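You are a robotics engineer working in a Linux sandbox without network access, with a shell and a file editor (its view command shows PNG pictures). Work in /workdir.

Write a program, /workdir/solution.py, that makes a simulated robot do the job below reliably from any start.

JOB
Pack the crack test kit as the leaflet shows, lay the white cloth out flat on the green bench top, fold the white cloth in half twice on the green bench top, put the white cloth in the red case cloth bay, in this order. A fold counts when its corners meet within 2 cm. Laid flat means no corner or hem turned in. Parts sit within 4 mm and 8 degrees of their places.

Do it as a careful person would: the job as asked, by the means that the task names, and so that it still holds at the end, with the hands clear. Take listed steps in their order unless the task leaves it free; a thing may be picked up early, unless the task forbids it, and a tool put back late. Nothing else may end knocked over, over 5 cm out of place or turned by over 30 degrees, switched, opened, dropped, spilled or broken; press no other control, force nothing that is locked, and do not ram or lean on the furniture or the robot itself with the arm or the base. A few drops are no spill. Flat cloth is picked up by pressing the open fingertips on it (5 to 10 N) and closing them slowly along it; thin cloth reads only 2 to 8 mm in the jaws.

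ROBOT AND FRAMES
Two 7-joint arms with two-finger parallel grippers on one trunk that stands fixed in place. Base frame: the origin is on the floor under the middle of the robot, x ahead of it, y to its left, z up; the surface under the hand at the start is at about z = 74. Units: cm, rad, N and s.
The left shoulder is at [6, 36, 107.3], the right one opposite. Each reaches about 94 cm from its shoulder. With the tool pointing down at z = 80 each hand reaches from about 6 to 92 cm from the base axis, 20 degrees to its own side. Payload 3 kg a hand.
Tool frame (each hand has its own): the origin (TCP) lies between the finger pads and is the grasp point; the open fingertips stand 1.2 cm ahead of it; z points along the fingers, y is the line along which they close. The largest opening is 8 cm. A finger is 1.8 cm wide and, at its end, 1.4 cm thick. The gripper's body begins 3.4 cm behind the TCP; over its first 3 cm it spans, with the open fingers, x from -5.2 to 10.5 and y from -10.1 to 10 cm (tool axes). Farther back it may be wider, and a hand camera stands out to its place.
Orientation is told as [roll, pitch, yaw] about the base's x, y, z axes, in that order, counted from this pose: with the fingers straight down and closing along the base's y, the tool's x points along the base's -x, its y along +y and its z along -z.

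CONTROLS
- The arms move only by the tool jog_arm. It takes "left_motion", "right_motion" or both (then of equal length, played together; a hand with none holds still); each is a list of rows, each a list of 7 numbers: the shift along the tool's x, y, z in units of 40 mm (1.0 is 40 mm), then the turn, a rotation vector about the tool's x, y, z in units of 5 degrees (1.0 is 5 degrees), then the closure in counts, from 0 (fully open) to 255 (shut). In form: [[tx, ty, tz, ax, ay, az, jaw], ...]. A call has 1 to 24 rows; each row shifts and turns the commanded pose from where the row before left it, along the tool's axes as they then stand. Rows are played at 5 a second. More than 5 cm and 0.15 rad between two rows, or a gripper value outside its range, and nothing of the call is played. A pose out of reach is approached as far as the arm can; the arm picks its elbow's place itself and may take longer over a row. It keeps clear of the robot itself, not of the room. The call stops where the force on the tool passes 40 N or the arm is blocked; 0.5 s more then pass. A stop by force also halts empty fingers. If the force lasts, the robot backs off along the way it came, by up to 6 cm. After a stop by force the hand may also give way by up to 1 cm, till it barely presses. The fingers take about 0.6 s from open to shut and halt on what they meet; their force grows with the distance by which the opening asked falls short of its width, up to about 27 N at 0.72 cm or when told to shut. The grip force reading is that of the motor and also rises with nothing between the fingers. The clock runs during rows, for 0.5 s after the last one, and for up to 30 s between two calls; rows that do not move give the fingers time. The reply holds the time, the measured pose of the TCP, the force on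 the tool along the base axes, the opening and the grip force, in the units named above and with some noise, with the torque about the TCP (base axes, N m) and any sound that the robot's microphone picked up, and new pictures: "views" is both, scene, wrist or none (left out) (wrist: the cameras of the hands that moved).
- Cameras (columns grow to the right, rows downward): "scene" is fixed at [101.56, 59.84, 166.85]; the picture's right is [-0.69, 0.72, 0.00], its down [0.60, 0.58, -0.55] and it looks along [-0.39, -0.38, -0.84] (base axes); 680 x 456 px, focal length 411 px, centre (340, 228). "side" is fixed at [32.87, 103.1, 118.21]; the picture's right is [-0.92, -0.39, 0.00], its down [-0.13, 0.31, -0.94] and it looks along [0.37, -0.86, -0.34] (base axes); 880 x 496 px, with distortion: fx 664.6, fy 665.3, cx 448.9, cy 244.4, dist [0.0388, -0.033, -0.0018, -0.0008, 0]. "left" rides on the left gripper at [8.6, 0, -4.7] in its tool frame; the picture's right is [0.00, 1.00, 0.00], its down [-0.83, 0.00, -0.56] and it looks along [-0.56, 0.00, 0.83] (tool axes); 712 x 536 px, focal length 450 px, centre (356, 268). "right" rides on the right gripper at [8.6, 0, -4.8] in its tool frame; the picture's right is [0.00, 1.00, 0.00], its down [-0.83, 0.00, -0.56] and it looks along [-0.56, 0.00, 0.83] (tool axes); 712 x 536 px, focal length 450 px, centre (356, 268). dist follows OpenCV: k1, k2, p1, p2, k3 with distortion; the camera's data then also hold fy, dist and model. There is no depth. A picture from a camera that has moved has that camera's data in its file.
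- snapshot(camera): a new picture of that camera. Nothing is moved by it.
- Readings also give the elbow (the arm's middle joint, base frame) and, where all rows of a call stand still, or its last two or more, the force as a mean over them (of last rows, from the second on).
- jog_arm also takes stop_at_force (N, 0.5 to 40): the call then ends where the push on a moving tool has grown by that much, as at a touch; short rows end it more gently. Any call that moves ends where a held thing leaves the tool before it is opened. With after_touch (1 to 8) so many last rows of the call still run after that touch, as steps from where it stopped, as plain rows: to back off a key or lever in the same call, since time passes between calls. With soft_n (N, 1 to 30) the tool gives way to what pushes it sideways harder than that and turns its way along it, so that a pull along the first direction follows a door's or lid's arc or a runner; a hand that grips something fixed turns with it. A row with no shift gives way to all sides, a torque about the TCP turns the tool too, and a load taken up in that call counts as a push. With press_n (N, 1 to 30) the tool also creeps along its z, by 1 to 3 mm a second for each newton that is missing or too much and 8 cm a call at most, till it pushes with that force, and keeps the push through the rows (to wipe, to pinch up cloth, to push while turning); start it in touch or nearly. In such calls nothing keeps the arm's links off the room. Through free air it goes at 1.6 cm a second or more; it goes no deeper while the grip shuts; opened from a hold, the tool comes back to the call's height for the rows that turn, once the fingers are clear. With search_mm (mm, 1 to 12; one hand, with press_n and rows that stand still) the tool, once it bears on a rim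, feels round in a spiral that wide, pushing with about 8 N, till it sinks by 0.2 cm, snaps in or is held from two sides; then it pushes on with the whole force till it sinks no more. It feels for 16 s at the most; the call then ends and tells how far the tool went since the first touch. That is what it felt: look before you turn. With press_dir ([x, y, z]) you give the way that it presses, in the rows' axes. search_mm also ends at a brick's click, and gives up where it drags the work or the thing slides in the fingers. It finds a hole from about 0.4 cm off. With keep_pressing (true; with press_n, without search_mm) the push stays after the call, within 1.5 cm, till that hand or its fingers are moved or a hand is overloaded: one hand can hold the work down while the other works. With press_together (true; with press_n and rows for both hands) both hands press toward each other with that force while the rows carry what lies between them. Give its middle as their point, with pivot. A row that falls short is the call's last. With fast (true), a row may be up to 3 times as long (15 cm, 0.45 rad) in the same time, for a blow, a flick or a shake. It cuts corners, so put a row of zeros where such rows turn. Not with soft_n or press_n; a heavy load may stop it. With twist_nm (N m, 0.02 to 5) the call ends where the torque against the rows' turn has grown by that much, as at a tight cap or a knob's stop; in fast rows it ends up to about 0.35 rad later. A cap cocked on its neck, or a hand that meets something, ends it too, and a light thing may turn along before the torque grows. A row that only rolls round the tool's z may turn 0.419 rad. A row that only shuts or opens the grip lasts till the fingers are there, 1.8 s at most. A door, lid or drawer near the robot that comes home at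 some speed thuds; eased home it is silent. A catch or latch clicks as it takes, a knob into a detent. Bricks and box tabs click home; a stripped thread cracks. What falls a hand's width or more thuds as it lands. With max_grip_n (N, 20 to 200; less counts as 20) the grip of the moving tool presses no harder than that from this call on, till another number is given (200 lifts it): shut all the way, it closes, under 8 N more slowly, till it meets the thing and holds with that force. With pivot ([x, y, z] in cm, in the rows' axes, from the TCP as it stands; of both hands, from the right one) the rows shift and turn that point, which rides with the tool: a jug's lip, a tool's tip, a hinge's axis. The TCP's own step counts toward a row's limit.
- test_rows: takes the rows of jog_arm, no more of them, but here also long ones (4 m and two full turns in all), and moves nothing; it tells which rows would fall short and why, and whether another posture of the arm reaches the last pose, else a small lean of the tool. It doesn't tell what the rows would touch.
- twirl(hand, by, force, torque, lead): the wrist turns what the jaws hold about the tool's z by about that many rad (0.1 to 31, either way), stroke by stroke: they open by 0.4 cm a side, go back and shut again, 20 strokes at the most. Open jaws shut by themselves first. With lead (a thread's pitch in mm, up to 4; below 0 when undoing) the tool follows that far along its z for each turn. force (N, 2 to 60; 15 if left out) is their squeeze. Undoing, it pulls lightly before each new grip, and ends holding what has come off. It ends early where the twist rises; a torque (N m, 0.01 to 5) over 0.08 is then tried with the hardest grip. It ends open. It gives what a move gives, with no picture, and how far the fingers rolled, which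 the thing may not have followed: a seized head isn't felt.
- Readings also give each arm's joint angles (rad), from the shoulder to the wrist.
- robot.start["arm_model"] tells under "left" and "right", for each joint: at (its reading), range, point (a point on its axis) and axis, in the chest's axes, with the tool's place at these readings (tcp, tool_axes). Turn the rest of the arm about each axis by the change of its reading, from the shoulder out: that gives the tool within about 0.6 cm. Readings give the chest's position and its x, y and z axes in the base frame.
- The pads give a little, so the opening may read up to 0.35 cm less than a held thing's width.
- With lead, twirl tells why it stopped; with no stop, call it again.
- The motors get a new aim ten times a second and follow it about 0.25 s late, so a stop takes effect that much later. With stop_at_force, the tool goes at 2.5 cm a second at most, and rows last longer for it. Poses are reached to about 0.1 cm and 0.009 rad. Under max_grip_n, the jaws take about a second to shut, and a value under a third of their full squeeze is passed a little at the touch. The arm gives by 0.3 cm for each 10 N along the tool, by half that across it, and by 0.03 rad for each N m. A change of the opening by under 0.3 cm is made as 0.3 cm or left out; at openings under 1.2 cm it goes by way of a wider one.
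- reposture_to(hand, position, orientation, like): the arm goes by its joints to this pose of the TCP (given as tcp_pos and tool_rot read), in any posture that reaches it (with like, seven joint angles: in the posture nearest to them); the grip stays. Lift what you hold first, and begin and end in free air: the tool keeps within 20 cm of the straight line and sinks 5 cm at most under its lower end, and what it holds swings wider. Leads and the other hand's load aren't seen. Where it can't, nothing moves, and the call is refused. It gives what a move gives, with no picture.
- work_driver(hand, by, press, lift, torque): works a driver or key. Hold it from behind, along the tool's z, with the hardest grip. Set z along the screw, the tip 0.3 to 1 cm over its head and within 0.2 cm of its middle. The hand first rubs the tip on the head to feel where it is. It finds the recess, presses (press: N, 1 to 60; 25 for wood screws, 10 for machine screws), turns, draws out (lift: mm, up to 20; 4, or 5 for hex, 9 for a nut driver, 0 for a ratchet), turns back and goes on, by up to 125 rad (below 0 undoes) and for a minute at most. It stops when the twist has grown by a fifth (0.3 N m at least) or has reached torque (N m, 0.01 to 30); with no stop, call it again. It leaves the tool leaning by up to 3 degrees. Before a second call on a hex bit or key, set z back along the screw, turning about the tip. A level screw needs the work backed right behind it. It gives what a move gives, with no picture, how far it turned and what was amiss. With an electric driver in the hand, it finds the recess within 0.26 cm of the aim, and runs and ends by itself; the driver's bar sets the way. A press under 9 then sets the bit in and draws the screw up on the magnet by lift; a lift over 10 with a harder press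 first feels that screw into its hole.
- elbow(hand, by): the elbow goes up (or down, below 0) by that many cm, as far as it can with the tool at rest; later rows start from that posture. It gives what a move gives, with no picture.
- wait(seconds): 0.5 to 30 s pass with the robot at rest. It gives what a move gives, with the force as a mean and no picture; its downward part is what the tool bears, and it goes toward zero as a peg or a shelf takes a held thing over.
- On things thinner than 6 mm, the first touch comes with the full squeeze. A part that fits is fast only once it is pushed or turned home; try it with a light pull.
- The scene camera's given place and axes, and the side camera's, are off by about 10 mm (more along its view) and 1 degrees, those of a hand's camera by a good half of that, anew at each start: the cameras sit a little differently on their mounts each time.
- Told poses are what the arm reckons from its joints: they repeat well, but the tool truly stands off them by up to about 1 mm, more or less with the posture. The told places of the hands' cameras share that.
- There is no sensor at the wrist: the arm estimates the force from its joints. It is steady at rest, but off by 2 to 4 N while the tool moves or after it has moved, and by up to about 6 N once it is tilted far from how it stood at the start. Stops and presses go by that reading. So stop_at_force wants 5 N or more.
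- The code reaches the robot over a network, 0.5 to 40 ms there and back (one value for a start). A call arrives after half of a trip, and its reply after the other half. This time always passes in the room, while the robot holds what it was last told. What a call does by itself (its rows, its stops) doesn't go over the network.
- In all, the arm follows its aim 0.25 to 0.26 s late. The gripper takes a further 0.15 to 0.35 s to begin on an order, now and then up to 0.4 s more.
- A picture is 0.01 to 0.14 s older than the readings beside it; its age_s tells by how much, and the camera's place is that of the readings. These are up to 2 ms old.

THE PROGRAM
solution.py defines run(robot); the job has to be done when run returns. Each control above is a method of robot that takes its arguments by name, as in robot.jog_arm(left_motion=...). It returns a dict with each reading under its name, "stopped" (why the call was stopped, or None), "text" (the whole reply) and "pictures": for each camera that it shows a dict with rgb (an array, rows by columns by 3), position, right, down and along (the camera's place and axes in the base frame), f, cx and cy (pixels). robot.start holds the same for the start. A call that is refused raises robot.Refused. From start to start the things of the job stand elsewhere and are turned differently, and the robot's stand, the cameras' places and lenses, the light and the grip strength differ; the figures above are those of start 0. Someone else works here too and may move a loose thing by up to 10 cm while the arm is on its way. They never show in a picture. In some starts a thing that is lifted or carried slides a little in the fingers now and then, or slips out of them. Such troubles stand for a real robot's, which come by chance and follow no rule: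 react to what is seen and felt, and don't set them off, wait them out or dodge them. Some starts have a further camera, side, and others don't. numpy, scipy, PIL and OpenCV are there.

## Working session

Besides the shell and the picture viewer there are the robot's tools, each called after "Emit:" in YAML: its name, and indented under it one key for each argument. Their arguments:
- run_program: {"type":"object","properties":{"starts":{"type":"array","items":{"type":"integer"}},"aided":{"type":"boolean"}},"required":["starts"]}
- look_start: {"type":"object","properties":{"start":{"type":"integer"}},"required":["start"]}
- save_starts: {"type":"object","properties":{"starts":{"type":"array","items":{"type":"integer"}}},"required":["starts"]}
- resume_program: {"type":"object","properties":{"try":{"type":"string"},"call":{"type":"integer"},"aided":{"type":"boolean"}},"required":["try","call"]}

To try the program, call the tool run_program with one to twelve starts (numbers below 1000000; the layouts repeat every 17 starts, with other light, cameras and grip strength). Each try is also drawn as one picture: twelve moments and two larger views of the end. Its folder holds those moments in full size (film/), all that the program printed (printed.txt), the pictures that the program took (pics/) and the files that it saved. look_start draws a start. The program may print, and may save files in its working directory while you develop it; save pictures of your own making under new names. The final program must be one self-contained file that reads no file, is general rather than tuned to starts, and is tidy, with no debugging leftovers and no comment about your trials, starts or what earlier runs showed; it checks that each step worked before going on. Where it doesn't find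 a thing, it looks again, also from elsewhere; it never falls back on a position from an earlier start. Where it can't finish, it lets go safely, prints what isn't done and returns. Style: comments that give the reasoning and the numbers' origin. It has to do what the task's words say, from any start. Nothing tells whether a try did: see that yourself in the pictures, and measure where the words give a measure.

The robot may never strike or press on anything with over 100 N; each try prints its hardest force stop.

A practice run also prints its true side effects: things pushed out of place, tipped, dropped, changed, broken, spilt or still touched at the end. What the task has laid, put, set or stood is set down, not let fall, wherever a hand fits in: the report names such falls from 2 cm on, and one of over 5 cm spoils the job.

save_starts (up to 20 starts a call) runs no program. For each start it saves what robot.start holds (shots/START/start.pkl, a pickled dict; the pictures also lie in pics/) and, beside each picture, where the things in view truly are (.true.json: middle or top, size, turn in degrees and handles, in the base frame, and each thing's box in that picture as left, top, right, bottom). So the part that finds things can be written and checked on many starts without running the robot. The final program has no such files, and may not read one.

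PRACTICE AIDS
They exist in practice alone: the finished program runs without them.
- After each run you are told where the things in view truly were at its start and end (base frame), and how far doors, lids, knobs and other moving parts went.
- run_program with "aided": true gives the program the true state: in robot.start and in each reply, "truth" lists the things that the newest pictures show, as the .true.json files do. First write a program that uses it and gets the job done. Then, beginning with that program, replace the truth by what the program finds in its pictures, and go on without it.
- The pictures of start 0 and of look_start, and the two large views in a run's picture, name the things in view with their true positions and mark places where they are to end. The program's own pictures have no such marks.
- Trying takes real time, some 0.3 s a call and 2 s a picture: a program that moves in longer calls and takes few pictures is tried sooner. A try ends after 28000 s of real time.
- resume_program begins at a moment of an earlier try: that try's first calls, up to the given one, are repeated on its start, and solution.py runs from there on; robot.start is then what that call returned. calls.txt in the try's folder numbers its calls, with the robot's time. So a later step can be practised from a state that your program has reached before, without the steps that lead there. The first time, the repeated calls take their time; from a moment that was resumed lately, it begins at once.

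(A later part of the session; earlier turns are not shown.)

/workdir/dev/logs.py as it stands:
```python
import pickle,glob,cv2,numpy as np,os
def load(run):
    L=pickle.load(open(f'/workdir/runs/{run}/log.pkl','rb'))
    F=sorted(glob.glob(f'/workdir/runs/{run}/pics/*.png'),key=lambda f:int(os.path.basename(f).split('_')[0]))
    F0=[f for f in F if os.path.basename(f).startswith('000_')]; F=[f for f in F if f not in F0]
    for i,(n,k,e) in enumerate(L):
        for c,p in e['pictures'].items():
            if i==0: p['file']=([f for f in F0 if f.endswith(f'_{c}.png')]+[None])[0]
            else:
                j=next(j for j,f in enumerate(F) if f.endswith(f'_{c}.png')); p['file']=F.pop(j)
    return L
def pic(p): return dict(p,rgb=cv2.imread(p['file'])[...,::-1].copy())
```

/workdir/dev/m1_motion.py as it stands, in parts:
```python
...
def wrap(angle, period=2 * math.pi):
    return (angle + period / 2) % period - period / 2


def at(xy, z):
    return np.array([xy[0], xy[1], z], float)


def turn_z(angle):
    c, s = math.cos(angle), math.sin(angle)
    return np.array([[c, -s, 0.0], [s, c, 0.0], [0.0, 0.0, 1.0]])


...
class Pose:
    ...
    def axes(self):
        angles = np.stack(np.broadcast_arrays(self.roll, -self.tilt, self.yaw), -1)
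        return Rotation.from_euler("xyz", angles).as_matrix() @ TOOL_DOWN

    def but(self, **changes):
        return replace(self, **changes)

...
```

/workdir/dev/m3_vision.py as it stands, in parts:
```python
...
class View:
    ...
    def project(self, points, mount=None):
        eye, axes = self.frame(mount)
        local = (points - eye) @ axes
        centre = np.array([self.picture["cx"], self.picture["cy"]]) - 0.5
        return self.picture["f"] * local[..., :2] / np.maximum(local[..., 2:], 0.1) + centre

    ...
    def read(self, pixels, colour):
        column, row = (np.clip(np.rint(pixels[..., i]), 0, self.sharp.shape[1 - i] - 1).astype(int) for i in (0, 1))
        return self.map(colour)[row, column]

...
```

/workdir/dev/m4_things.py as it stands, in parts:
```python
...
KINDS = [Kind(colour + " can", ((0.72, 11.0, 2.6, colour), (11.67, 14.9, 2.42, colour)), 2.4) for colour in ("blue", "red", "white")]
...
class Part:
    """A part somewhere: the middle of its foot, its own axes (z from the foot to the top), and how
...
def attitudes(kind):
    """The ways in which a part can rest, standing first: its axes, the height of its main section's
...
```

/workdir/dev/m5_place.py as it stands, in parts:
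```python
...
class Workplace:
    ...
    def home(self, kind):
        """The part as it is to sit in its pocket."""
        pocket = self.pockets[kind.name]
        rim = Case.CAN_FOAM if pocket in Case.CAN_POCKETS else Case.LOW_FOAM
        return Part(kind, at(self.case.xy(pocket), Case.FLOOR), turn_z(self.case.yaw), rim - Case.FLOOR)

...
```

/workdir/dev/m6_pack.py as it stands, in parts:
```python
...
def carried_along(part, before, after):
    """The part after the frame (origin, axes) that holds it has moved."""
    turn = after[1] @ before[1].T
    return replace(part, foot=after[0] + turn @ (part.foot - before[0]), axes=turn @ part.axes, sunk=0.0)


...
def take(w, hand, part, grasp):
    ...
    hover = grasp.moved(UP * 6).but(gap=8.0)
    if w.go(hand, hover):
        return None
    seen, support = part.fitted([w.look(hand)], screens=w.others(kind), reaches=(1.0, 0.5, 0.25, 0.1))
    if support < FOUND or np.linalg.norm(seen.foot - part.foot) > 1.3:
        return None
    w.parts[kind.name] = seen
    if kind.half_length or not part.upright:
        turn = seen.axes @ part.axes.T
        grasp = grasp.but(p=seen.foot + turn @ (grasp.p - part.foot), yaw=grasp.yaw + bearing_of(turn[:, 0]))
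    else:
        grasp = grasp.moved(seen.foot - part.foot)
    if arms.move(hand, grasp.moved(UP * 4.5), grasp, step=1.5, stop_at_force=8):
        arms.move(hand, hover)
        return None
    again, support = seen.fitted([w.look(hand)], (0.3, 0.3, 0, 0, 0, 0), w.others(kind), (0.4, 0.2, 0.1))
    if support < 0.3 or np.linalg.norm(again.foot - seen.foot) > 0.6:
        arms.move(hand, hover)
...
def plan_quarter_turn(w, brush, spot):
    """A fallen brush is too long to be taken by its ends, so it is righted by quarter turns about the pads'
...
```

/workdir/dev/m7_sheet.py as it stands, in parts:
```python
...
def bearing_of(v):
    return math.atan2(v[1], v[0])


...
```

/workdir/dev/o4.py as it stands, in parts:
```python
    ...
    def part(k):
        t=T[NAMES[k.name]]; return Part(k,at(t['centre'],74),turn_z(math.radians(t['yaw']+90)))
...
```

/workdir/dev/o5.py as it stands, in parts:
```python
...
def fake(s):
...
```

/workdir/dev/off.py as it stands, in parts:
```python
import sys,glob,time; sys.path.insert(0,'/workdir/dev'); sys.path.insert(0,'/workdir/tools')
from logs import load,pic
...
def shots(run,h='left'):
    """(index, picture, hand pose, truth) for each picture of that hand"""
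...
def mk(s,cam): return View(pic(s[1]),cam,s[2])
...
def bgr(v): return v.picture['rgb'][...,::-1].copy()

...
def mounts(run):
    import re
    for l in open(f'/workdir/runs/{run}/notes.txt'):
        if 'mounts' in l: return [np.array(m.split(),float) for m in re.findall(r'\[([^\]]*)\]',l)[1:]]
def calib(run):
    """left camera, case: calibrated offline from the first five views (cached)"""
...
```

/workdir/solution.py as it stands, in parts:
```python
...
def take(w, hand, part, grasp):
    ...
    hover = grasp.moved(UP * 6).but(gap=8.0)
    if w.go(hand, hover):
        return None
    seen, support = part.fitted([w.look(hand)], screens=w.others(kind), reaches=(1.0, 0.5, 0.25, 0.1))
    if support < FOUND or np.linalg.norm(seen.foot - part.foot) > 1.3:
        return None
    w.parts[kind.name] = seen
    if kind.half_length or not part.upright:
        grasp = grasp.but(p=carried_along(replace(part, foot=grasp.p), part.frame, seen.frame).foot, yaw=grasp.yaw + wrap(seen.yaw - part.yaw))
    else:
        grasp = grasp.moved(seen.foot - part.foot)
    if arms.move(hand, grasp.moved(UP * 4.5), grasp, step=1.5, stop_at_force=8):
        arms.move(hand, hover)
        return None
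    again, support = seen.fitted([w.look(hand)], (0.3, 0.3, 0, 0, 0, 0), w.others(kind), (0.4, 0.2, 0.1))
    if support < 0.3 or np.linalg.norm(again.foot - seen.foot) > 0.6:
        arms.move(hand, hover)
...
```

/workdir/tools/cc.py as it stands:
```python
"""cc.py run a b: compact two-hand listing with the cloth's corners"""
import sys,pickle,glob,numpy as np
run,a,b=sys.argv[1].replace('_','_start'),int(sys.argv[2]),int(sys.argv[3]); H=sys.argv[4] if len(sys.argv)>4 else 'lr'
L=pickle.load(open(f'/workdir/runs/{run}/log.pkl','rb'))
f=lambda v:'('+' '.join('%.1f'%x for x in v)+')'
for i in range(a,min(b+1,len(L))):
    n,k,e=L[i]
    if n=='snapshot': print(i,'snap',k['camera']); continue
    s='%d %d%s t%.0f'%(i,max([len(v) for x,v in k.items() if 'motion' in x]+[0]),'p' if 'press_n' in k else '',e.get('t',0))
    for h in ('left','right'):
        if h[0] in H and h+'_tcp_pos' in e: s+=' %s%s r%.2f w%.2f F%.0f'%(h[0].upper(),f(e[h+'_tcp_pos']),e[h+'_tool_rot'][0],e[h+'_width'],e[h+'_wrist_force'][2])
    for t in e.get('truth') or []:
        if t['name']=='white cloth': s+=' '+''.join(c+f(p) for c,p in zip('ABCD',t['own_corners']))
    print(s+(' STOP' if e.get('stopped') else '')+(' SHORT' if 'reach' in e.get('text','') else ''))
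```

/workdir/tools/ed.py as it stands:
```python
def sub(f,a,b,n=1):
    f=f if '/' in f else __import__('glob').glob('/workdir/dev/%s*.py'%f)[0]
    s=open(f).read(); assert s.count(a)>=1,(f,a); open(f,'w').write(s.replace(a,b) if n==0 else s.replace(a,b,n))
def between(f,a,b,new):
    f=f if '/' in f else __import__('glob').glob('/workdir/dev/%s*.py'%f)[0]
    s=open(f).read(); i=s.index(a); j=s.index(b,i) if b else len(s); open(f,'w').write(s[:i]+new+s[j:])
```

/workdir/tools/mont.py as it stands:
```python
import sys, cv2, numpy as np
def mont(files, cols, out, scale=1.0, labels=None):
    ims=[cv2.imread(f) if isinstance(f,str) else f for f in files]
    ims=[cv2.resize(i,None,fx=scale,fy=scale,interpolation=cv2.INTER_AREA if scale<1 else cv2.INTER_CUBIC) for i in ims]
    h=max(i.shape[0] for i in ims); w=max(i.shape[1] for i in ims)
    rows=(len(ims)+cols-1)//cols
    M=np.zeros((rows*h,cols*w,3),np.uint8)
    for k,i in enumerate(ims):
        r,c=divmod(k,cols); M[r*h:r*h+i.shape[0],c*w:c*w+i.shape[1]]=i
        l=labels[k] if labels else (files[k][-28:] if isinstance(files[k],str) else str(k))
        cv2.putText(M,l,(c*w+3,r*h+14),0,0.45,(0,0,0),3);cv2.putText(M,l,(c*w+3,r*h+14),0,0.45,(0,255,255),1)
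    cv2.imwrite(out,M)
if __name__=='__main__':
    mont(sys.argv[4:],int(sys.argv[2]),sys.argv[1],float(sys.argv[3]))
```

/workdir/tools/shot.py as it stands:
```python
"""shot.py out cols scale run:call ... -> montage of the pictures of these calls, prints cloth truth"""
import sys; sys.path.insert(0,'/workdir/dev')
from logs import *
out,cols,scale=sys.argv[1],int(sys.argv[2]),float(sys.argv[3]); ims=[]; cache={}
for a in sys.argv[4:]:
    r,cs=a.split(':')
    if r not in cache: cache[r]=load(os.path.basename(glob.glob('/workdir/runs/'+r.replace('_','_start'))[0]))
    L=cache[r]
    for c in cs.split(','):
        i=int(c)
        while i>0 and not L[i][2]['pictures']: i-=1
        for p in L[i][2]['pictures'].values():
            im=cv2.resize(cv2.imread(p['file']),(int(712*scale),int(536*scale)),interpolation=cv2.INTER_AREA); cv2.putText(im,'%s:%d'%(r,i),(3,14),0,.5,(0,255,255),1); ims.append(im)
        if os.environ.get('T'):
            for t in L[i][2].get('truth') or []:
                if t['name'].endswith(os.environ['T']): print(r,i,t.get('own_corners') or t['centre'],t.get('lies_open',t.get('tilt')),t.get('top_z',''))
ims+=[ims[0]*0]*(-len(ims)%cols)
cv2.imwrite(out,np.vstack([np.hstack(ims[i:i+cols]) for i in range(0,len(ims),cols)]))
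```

```bash
cd /workdir && python - <<'E'
import sys; sys.path.insert(0,'/workdir/tools')
from ed import *
sub('m6','''        grasp = grasp.but(p=carried_along(replace(part, foot=grasp.p), part.frame, seen.frame).foot, yaw=grasp.yaw + wrap(seen.yaw - part.yaw))''',
'''        turn = seen.axes @ part.axes.T
        grasp = grasp.but(p=seen.foot + turn @ (grasp.p - part.foot), yaw=grasp.yaw + bearing_of(turn[:, 0]))''')
E
cat > /tmp/o3.py <<'E'
__name__='x'; exec(open('/workdir/dev/o5.py').read())
k=KINDS[5]
for s in (2,8,14):
  w,T=fake(s)
  for q in KINDS[:5]: w.parts[q.name]=w.home(q)
  for xy in ((0,-30),(-10,-21)):
   for ax,h,_ in attitudes(k)[1:]:
    txt=''; t=time.time()
    for yaw in np.arange(0,6.2,.52):
        A=turn_z(yaw)@ax; p=Part(k,at(w.case.xy(xy),74+h)-A[:,2]*2.96,A); w.parts['brush']=p
        r=plan_quarter_turn(w,p,w.case.xy((-2,-30))); txt+=' %s%.0f'%(r[1][0],r[0]) if r else ' -'
        if r: a=r[-1]
    print(s,xy,txt,a.foot[2].round(2),a.axes[2],round(time.time()-t,1))
E
python /tmp/o3.py
```

```text
2 (0, -30)  l6 - l7 - r7 r7 r6 - r6 l6 l6 r6 77.9 [-1.  0. -0.] 1.7
2 (0, -30)  l3 l3 l2 - - - - - - - r2 r3 74.0 [0. 0. 1.] 0.3
2 (0, -30)  - - - - - - - - - - - - 74.0 [0. 0. 1.] 2.2
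2 (-10, -21)  - - - - r7 - - - l6 l6 l6 l6 77.9 [ 1. -0.  0.] 0.7
2 (-10, -21)  r3 - - - - - - - - - r2 r3 74.0 [0. 0. 1.] 0.3
2 (-10, -21)  - - - - - - - - - - - - 74.0 [0. 0. 1.] 0.9
8 (0, -30)  - - l7 r7 r7 - - - l6 l6 r6 r6 77.9 [-1.  0. -0.] 0.9
8 (0, -30)  - l3 l3 l2 - - - - - r2 r2 - 74.0 [0. 0. 1.] 0.3
8 (0, -30)  - - - r8 r6 r6 - - - - r6 r6 77.9 [-1.  0.  0.] 1.3
8 (-10, -21)  - r7 r7 - r7 - - - l6 l6 l6 l6 77.9 [1. 0. 0.] 0.9
8 (-10, -21)  l3 - - - - - - - - - r2 r3 74.0 [0. 0. 1.] 0.2
8 (-10, -21)  - r7 r7 - r7 r8 - - - - r7 - 77.9 [ 1. -0.  0.] 1.2
14 (0, -30)  l6 l7 l7 - r7 r7 r6 r6 r6 r6 r6 l6 77.9 [1. 0. 0.] 1.8
14 (0, -30)  r3 l3 l2 - - - - - - - r2 r3 74.0 [0. 0. 1.] 0.4
14 (0, -30)  - - - - - - - - - - - - 74.0 [0. 0. 1.] 2.3
14 (-10, -21)  - - - - - - - - l6 l6 l6 l6 77.9 [1. 0. 0.] 0.5
14 (-10, -21)  r3 - - - - - - - - - l4 r3 74.0 [0. 0. 1.] 0.2
14 (-10, -21)  - - - - - - - - - - - - 74.0 [0. 0. 1.] 0.6
```

```bash
cd /workdir && for s in 59 62 65 51; do echo == $s; grep -n "plan_lift\|pinch \|is_flat\|misfit\|STOP\|laying\|slide \|MISHAP\|Unfinished" runs/054_start$s/notes.txt | awk -F: '$1>60' | cut -d: -f2- | cut -c1-150 | head -24; done
```

```text
== 59
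[133 220s] Sheet.misfit  -> (16.90 3.73 4.12)
[133 220s] is_flat  -> False
[133 220s] plan_lift  -> ([-4.0, 2.0] 0.35 {left:P[82.5, -8.5, 75.5] y-0.75 t0.00 r0.00 g3.0 right:P[75.5, -26.5, 75.5] y1.92 t0.00 r0.00 g3.0})
[140 235s] slide (right P[61.5, -19.4, 75.5] y-1.50 t0.00 r0.00 g7.0 [-4.28, 0.66] 0.35) -> None
[144 241s] Sheet.misfit  -> (16.85 3.70 4.55)
[144 241s] is_flat  -> False
[144 241s] plan_lift  -> ([-2.0, 2.0] 0.00 {left:P[75.5, -3.4, 75.5] y-0.49 t0.00 r0.00 g3.0 right:P[73.1, -22.4, 75.5] y2.18 t0.00 r0.00 g3.0})
[151 257s] slide (right P[55.5, -13.4, 75.5] y-0.90 t0.00 r0.00 g7.0 [-2.0, 2.0] 0.00) -> None
[155 262s] Sheet.misfit  -> (16.44 3.69 4.40)
[155 262s] is_flat  -> False
[155 262s] plan_lift  -> ([0.0, 0.0] 0.00 {left:P[73.6, -1.9, 75.5] y-0.49 t0.00 r0.00 g3.0 right:P[71.7, -21.0, 75.5] y2.17 t0.00 r0.00 g3.0})
[164 281s] pinch  -> ()
[164 281s] laying_line  -> -18.89
[166 290s] STOP stopped in row 7 (right hand): the force on the tool changed by as much as was asked; the commanded pose now lies on the row's line, a
[176 315s] Sheet.misfit  -> (0.42 0.20 1.46)
[176 315s] is_flat  -> False
[176 315s] plan_lift  -> ([0.0, 0.0] 0.00 {left:P[49.0, -3.2, 75.5] y-2.33 t0.00 r0.00 g3.0 right:P[50.6, -37.0, 75.5] y1.66 t0.00 r0.00 g3.0})
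[188 341s] pinch  -> (left)
[193 351s] Sheet.misfit  -> (0.32 0.41 1.31)
[193 351s] is_flat  -> False
[193 351s] plan_lift  -> ([0.0, 0.0] 0.00 {left:P[48.1, -1.2, 75.5] y-1.45 t0.00 r0.00 g3.0 right:P[50.2, -36.9, 75.5] y1.59 t0.00 r0.00 g3.0})
[205 376s] pinch  -> (left)
[210 386s] Sheet.misfit  -> (0.28 0.15 1.29)
[210 386s] is_flat  -> False
== 62
[148 249s] Sheet.misfit  -> (16.90 4.06 3.96)
[148 249s] is_flat  -> False
[148 249s] plan_lift  -> ([-12.0, 10.0] 0.35 {left:P[84.1, -25.3, 75.5] y-0.85 t0.00 r0.00 g3.0 right:P[75.1, -42.8, 75.5] y1.86 t0.00 r0.00 g3.0})
[155 269s] slide (right P[62.7, -33.5, 75.5] y-1.80 t0.00 r0.00 g7.0 [-12.67, 8.9] 0.35) -> None
[157 272s] Sheet.misfit  -> (16.97 3.20 4.59)
[157 272s] is_flat  -> False
[157 272s] plan_lift  -> ([-2.0, 4.0] 0.00 {left:P[70.1, -13.6, 75.5] y-0.64 t0.00 r0.00 g3.0 right:P[64.9, -32.2, 75.5] y2.07 t0.00 r0.00 g3.0})
[164 286s] slide (right P[49.7, -19.5, 75.5] y-1.20 t0.00 r0.00 g7.0 [-2.0, 4.0] 0.00) -> None
[166 289s] Sheet.misfit  -> (15.06 -4.38 2.89)
[166 289s] is_flat  -> False
[166 289s] plan_lift  -> ([0.0, 0.0] 0.00 {left:P[67.5, -10.0, 75.5] y-0.62 t0.00 r0.00 g3.0 right:P[62.6, -28.7, 75.5] y2.07 t0.00 r0.00 g3.0})
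[175 309s] pinch  -> ()
[175 309s] laying_line  -> -28.98
[177 317s] STOP stopped in row 7 (left hand): the force on the tool changed by as much as was asked; the commanded pose now lies on the row's line, as
[187 341s] Sheet.misfit  -> (2.10 1.16 1.75)
[187 341s] is_flat  -> False
[187 341s] plan_lift  -> ([0.0, 0.0] 0.00 {left:P[44.2, -13.3, 75.5] y-2.31 t0.00 r0.00 g3.0 right:P[47.0, -47.4, 75.5] y1.71 t0.00 r0.00 g3.0})
[199 365s] pinch  -> (left right)
[204 376s] Sheet.misfit  -> (1.00 0.97 1.54)
[204 376s] is_flat  -> False
[204 376s] plan_lift  -> ([0.0, 0.0] 0.00 {left:P[43.3, -11.6, 75.5] y-1.57 t0.00 r0.00 g3.0 right:P[45.6, -46.4, 75.5] y2.46 t0.00 r0.00 g3.0})
[213 399s] STOP stopped in row 3 (left hand): the held thing left the tool; the commanded pose is now the measured one
[216 404s] pinch  -> (left)
[221 416s] Sheet.misfit  -> (0.34 0.28 1.44)
== 65
[135 226s] Sheet.misfit  -> (17.47 4.73 4.19)
[135 226s] is_flat  -> False
[135 226s] plan_lift  -> ([0.0, 0.0] 0.00 {left:P[68.3, -9.6, 75.5] y-0.71 t0.00 r0.00 g3.0 right:P[61.5, -27.4, 75.5] y1.96 t0.00 r0.00 g3.0})
[144 246s] pinch  -> ()
[144 246s] laying_line  -> -8.09
[146 255s] STOP stopped in row 9 (left hand): the force on the tool changed by as much as was asked; the commanded pose now lies on the row's line, as
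[156 278s] Sheet.misfit  -> (3.30 0.82 1.68)
[156 278s] is_flat  -> False
[156 278s] plan_lift  -> ([10.0, 0.0] 0.00 {left:P[30.0, 6.6, 75.5] y-2.31 t0.00 r0.00 g3.0 right:P[31.5, -27.4, 75.5] y1.67 t0.00 r0.00 g3.0})
[163 295s] slide (right P[56.6, -8.6, 75.5] y-1.20 t0.00 r0.00 g7.0 [10.0, 0.0] 0.00) -> None
[167 300s] Sheet.misfit  -> (2.71 0.81 1.85)
[167 300s] is_flat  -> False
[167 300s] plan_lift  -> ([0.0, 0.0] 0.00 {left:P[39.9, 6.4, 75.5] y-2.20 t0.00 r0.00 g3.0 right:P[40.8, -27.2, 75.5] y1.68 t0.00 r0.00 g3.0})
[179 329s] pinch  -> (right)
[184 339s] Sheet.misfit  -> (2.16 0.62 1.53)
[184 339s] is_flat  -> False
[184 339s] plan_lift  -> ([0.0, 0.0] 0.00 {left:P[38.7, 7.0, 75.5] y-2.17 t0.00 r0.00 g3.0 right:P[39.7, -26.2, 75.5] y2.41 t0.00 r0.00 g3.0})
[196 365s] pinch  -> (left)
[201 377s] Sheet.misfit  -> (1.58 0.79 1.51)
[201 377s] is_flat  -> False
[201 377s] plan_lift  -> ([0.0, 0.0] 0.00 {left:P[37.5, 8.1, 75.5] y-1.42 t0.00 r0.00 g3.0 right:P[39.0, -26.4, 75.5] y2.45 t0.00 r0.00 g3.0})
[210 401s] pinch  -> ()
[210 401s] laying_line  -> -8.09
[212 409s] STOP stopped in row 5 (right hand): the force on the tool changed by as much as was asked; the commanded pose now lies on the row's line, a
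== 51
[130 222s] Sheet.misfit  -> (16.79 3.84 4.18)
[130 222s] is_flat  -> False
[130 222s] plan_lift  -> ([-8.0, 2.0] 0.00 {left:P[80.2, -4.8, 75.5] y-0.63 t0.00 r0.00 g3.0 right:P[74.9, -23.5, 75.5] y2.03 t0.00 r0.00 g3.0})
[137 238s] slide (right P[54.4, -16.5, 75.5] y-1.20 t0.00 r0.00 g7.0 [-8.0, 2.0] 0.00) -> None
[139 241s] Sheet.misfit  -> (16.93 3.58 4.07)
[139 241s] is_flat  -> False
[139 241s] plan_lift  -> ([0.0, 0.0] 0.00 {left:P[72.7, -2.6, 75.5] y-0.59 t0.00 r0.00 g3.0 right:P[68.0, -21.3, 75.5] y2.06 t0.00 r0.00 g3.0})
[148 265s] pinch  -> ()
[148 265s] laying_line  -> -7.99
[150 274s] STOP stopped in row 9 (left hand): the force on the tool changed by as much as was asked; the commanded pose now lies on the row's line, as
[160 299s] Sheet.misfit  -> (1.30 0.26 1.59)
[160 299s] is_flat  -> False
[160 299s] plan_lift  -> ([0.0, 0.0] 0.00 {left:P[44.0, 8.4, 75.5] y-2.33 t0.00 r0.00 g3.0 right:P[44.9, -25.7, 75.5] y1.62 t0.00 r0.00 g3.0})
[172 324s] pinch  -> (left)
[177 335s] Sheet.misfit  -> (1.03 0.57 1.39)
[177 335s] is_flat  -> False
[177 335s] plan_lift  -> ([0.0, 0.0] 0.00 {left:P[42.5, 10.2, 75.5] y-1.57 t0.00 r0.00 g3.0 right:P[43.8, -25.5, 75.5] y1.56 t0.00 r0.00 g3.0})
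[189 361s] pinch  -> (left)
[194 371s] Sheet.misfit  -> (0.68 0.76 1.03)
[194 371s] is_flat  -> True
[203 393s] pinch  -> ()
[211 418s] Sheet.misfit  -> (-0.07 2.21 0.87)
[218 440s] slide (right P[58.7, -9.8, 75.5] y-0.00 t0.00 r0.00 g8.0 [2.85, 5.13] 1.57) -> None
[229 466s] STOP stopped in row 3 (left hand): the held thing left the tool; the commanded pose is now the measured one
```

```bash
cd /workdir && T=cloth python tools/shot.py view/a.png 4 0.5 054_59:176 054_62:187 054_65:156 054_51:160 054_53:170 054_56:165 054_67:165 054_61:172; python tools/cc.py 054_65 144 153 | cut -c1-200;  python tools/cc.py 054_59 166 173 | cut -c1-200
```

```text
054_59 176 [[47.0, -1.2, 74.1], [48.2, -38.4, 74.1], [84.8, -36.9, 74.1], [83.1, -0.5, 74.1]] 0.98 75.0
054_62 187 [[42.1, -11.5, 74.1], [44.6, -48.9, 74.1], [78.2, -47.4, 74.1], [78.5, -10.7, 74.1]] 0.97 75.9
054_65 156 [[27.8, 9.2, 74.1], [29.5, -27.9, 74.1], [60.1, -25.2, 74.3], [64.6, 11.2, 74.3]] 0.95 75.8
054_51 160 [[42.2, 10.1, 74.1], [42.6, -26.9, 74.1], [75.5, -25.1, 74.1], [78.2, 10.7, 74.1]] 0.97 75.5
054_53 170 [[37.2, 1.1, 74.1], [38.2, -36.1, 74.1], [75.0, -35.1, 74.1], [74.2, 1.7, 74.2]] 0.99 74.6
054_56 165 [[37.5, 5.0, 74.1], [36.6, -32.1, 74.1], [72.8, -32.9, 74.7], [74.4, 4.3, 74.2]] 1.0 75.0
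054_67 165 [[40.7, 3.8, 74.1], [42.6, -33.7, 74.1], [79.9, -31.5, 74.1], [77.5, 5.3, 74.1]] 1.0 74.8
054_61 172 [[32.8, 0.8, 74.1], [33.0, -36.4, 74.1], [69.8, -35.9, 74.1], [69.7, 0.6, 74.1]] 0.98 75.1
144 3 t246 L(68.2 -9.6 77.4) r-0.01 w0.22 F-1 R(61.4 -27.5 77.6) r0.00 w0.22 F-0 A(40.4 -20.5 74.2)B(33.5 -36.9 74.2)C(62.8 -28.2 75.1)D(68.9 -8.7 74.1)
145 24 t252 L(21.0 6.7 113.9) r-0.00 w0.22 F0 R(21.0 -22.6 113.8) r0.00 w0.22 F2 A(16.7 10.8 80.2)B(15.1 -24.2 81.5)C(21.5 -23.8 111.0)D(21.6 7.4 110.7)
146 9 t255 L(20.9 9.1 114.1) r-0.01 w0.22 F-1 R(20.9 -25.3 113.8) r0.00 w0.22 F1 A(18.8 9.4 80.2)B(18.2 -25.6 80.7)C(20.3 -25.7 111.2)D(21.6 9.8 110.9) STOP
147 24 t261 L(48.7 8.7 90.0) r-0.01 w0.22 F-2 R(48.6 -25.1 89.8) r0.00 w0.22 F1 A(23.3 9.4 74.1)B(25.0 -27.4 74.1)C(48.0 -25.7 87.0)D(49.4 9.4 86.8)
148 8 t263 L(60.2 8.7 79.0) r-0.01 w0.22 F1 R(60.2 -24.9 79.0) r0.00 w0.22 F1 A(27.4 8.9 74.1)B(29.4 -28.0 74.1)C(59.9 -25.7 76.1)D(60.9 9.4 75.7)
149 5 t264 L(59.8 8.6 75.7) r-0.01 w0.22 F1 R(59.8 -25.0 75.8) r0.00 w0.22 F5 A(27.4 8.9 74.1)B(29.4 -28.0 74.1)C(58.7 -25.5 74.1)D(61.3 10.0 74.1)
150 12p t267 L(62.2 8.6 75.4) r0.00 w3.56 F7 R(62.2 -25.0 75.5) r0.00 w3.65 F5 A(27.8 9.2 74.1)B(29.5 -27.9 74.1)C(59.5 -25.3 74.0)D(64.9 11.1 74.0)
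151 4 t269 L(62.1 8.7 87.7) r-0.00 w3.59 F0 R(62.1 -25.0 87.8) r0.00 w3.63 F1 A(27.8 9.2 74.1)B(29.5 -27.9 74.1)C(60.1 -25.2 74.3)D(64.6 11.2 74.3)
152 16 t272 L(36.1 52.0 109.8) r-0.00 w7.99 F-1 R(62.2 -25.0 87.7) r0.00 w3.63 F2 A(27.8 9.2 74.1)B(29.5 -27.9 74.1)C(60.1 -25.2 74.3)D(64.6 11.2 74.3)
153 14 t276 L(36.1 52.0 109.8) r0.00 w7.99 F0 R(50.8 -8.1 115.3) r-0.00 w8.01 F1 A(27.8 9.2 74.1)B(29.5 -27.9 74.1)C(60.1 -25.2 74.3)D(64.6 11.2 74.3)
166 9 t290 L(40.8 -2.4 114.0) r-0.00 w0.23 F-2 R(41.1 -35.3 114.1) r0.00 w0.23 F1 A(35.5 -2.7 80.3)B(39.2 -37.0 81.5)C(42.3 -36.5 111.7)D(42.0 -1.7 111.3) STOP
167 24 t296 L(68.5 -2.9 90.1) r-0.00 w0.23 F-3 R(68.4 -35.0 90.0) r0.00 w0.23 F-0 A(43.1 -2.1 74.1)B(46.1 -38.9 74.1)C(69.4 -36.2 87.5)D(69.7 -2.2 87.3)
168 8 t298 L(80.1 -2.9 79.0) r0.02 w0.23 F-1 R(79.9 -34.9 78.9) r0.00 w0.23 F-1 A(46.9 -1.2 74.1)B(48.2 -38.4 74.1)C(80.6 -36.1 76.2)D(82.1 -2.9 76.8)
169 5 t300 L(79.8 -3.0 76.2) r0.02 w0.23 F6 R(79.6 -35.0 75.7) r0.00 w0.23 F3 A(46.9 -1.2 74.1)B(48.2 -38.4 74.1)C(80.9 -36.4 74.1)D(81.8 -3.0 74.1)
170 12p t303 L(82.3 -3.1 75.7) r0.02 w3.61 F1 R(82.0 -35.0 75.4) r0.00 w3.61 F7 A(47.0 -1.2 74.1)B(48.2 -38.4 74.1)C(84.3 -36.7 74.1)D(83.2 -0.7 74.1)
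171 4 t304 L(82.2 -3.0 87.6) r0.01 w3.63 F-2 R(81.9 -34.9 87.7) r0.00 w3.63 F-0 A(47.0 -1.2 74.1)B(48.2 -38.4 74.1)C(84.8 -36.9 74.1)D(83.1 -0.5 74.1)
172 21 t309 L(36.0 52.0 109.9) r-0.01 w8.00 F-2 R(81.9 -34.9 87.7) r0.00 w3.63 F1 A(47.0 -1.2 74.1)B(48.2 -38.4 74.1)C(84.8 -36.9 74.1)D(83.1 -0.5 74.1)
173 14 t312 L(36.0 52.0 109.9) r-0.01 w8.00 F-2 R(64.5 -18.9 115.5) r-0.00 w8.00 F0 A(47.0 -1.2 74.1)B(48.2 -38.4 74.1)C(84.8 -36.9 74.1)D(83.1 -0.5 74.1)
```

View /workdir/view/a.png

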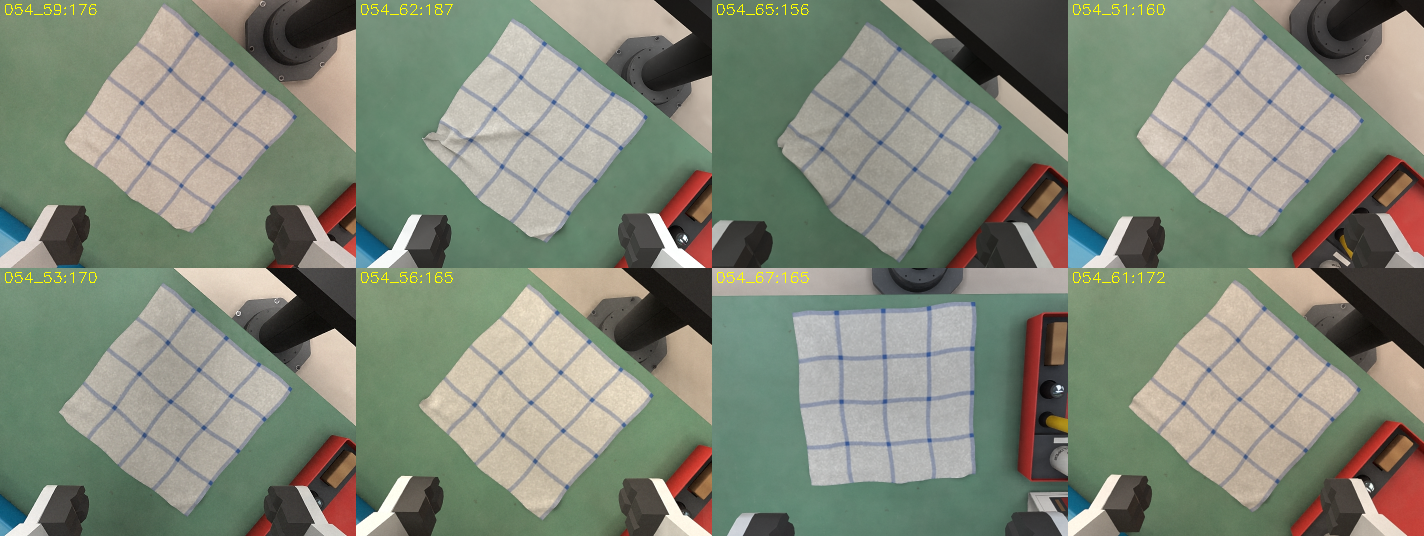

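```bash
cd /workdir
python tools/shot.py view/a.png 4 0.5 052_2:1,5,9,12,15,18,24,25; python tools/cc.py 053_2 0 14 r | cut -c1-170; grep -h "misfit" runs/054_start{53,56,67,61,54}/notes.txt | awk '$5+0<9' | cut -c1-60 | head -30 | tr '\n' ';'
```

```text
0 0 t321 R(55.8 -10.5 99.2) r-0.00 w7.98 F1 A(42.2 -19.1 74.2)B(42.2 -19.9 74.3)C(43.0 -19.7 75.7)D(41.6 -18.8 74.1)
1 snap right
2 14 t324 R(44.8 -17.6 88.0) r-0.00 w0.00 F2 A(42.2 -19.1 74.2)B(42.2 -19.9 74.3)C(43.0 -19.7 75.7)D(41.6 -18.8 74.1)
3 3 t325 R(44.9 -17.5 78.1) r-0.00 w0.00 F2 A(42.2 -19.1 74.2)B(42.2 -19.9 74.3)C(43.0 -19.7 75.7)D(41.6 -18.8 74.1)
4 3 t326 R(44.8 -17.5 76.1) r-0.00 w0.00 F1 A(42.2 -19.1 74.2)B(42.2 -19.9 74.3)C(43.1 -19.9 75.2)D(41.6 -18.8 74.1)
5 13p t329 R(44.9 -17.5 75.7) r-0.00 w0.00 F5 A(42.2 -19.1 74.2)B(42.2 -19.8 74.5)C(43.1 -19.9 75.0)D(41.6 -18.8 74.1)
6 snap right
7 4 t331 R(44.8 -17.6 87.8) r-0.00 w0.00 F1 A(42.2 -19.1 74.2)B(42.2 -19.9 74.3)C(43.0 -19.9 75.2)D(41.6 -18.8 74.1)
8 snap right
9 13 t334 R(35.9 -52.1 109.7) r0.01 w7.94 F1 A(42.2 -19.1 74.2)B(42.2 -19.9 74.3)C(43.0 -19.9 75.2)D(41.6 -18.8 74.1)
10 0 t335 R(36.0 -52.0 110.0) r-0.00 w7.94 F3 A(42.2 -19.1 74.2)B(42.2 -19.9 74.3)C(43.0 -19.9 75.2)D(41.6 -18.8 74.1)
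11 20 t340 R(36.0 -52.0 110.0) r-0.00 w7.94 F0 A(42.2 -19.1 74.2)B(42.2 -19.9 74.3)C(43.0 -19.9 75.2)D(41.6 -18.8 74.1)
12 3 t342 R(36.0 -52.0 110.0) r-0.00 w7.94 F1 A(42.2 -19.1 74.2)B(42.2 -19.9 74.3)C(43.0 -19.9 75.2)D(41.6 -18.8 74.1)
13 3 t343 R(36.0 -52.0 110.0) r-0.00 w7.94 F1 A(42.2 -19.1 74.2)B(42.2 -19.9 74.3)C(43.0 -19.9 75.2)D(41.6 -18.8 74.1)
14 13p t346 R(36.0 -52.0 110.0) r-0.00 w7.94 F1 A(42.2 -19.1 74.2)B(42.2 -19.9 74.3)C(43.0 -19.9 75.2)D(41.6 -18.8 74.1)
[139 239s] Sheet.misfit  -> (16.19 3.04 4.37);[148 259s] Sheet.misfit  -> (16.73 2.84 4.25);[170 313s] Sheet.misfit  -> (0.61 0.04 0.73);[188 356s] Sheet.misfit  -> (0.25 1.54 1.64);[217 428s] Sheet.misfit  -> (0.04 1.19 1.00);[247 492s] Sheet.misfit  -> (0.30 2.39 1.15);[135 219s] Sheet.misfit  -> (17.00 3.94 4.01);[144 240s] Sheet.misfit  -> (15.95 1.61 4.34);[165 295s] Sheet.misfit  -> (0.35 0.04 0.44);[182 346s] Sheet.misfit  -> (-0.07 1.52 1.39);[213 433s] Sheet.misfit  -> (0.12 2.19 2.39);    s = put_in_bay(w, s); cl('bay'); s.misfit(1.57, 18.5, 18;[136 221s] Sheet.misfit  -> (17.06 4.33 4.10);[145 241s] Sheet.misfit  -> (16.20 -1.15 4.42);[165 295s] Sheet.misfit  -> (0.47 0.56 0.66);[183 339s] Sheet.misfit  -> (-0.30 1.96 1.54);[242 447s] Sheet.misfit  -> (18.09 1.65 1.62);[251 465s] Sheet.misfit  -> (18.20 1.75 1.49);[267 501s] Sheet.misfit  -> (18.18 1.76 1.64);[276 519s] Sheet.misfit  -> (18.17 0.51 1.21);[293 567s] Sheet.misfit  -> (18.31 1.16 0.91);[302 586s] Sheet.misfit  -> (18.21 3.14 2.60);[311 602s] Sheet.misfit  -> (18.32 0.89 3.30);[141 232s] Sheet.misfit  -> (16.81 3.97 4.24);[150 254s] Sheet.misfit  -> (16.55 2.06 4.63);[172 309s] Sheet.misfit  -> (0.15 0.07 0.63);[190 354s] Sheet.misfit  -> (0.29 2.94 2.61);[221 427s] Sheet.misfit  -> (0.04 0.69 1.74);[250 492s] Sheet.misfit  ->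 (-0.15 0.41 0.64);[173 301s] Sheet.misfit  -> (16.93 3.89 4.31);
```

View /workdir/view/a.png

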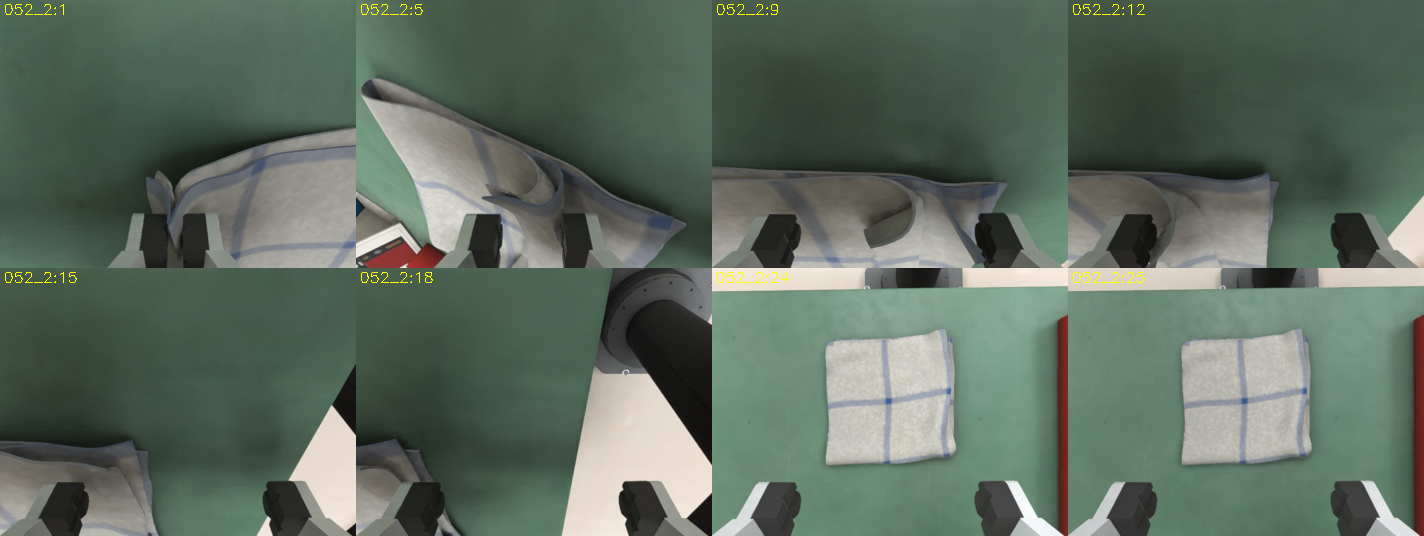

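```bash
cd /workdir && cat > /tmp/o4.py <<'E'
exec(open('/workdir/dev/off.py').read())
ims=[]
for run,i in (('054_start67',165),('054_start53',170),('054_start56',165)):
    cam,case,rc=calib(run); rc.mount=mounts(run)[1]*[1,1,1,0,0,0]+rc.mount*[0,0,0,1,1,1]; S={s[0]:s for s in shots(run,'right')}; s=S[i]; v=mk(s,rc); c=np.array(s[3]['white cloth']['own_corners'])
    u=np.linspace(-.06,1.06,450); U,V=np.meshgrid(u,u)  # U: A->B, V: A->D
    P=((1-U)*(1-V))[...,None]*c[0]+(U*(1-V))[...,None]*c[1]+(U*V)[...,None]*c[2]+((1-U)*V)[...,None]*c[3]
    px=v.project(P).astype(np.float32); im=cv2.remap(bgr(v),px,None,cv2.INTER_LINEAR)
    for g in (0,.25,.5,.75,1):
        k=int(round((g+.06)/1.12*449)); im[k,::3]=(0,0,255); im[::3,k]=(0,0,255)
    ims.append(im[::-1])
cv2.imwrite('/workdir/view/a.png',np.hstack(ims))
E
python /tmp/o4.py
```

```text
(no output)
```

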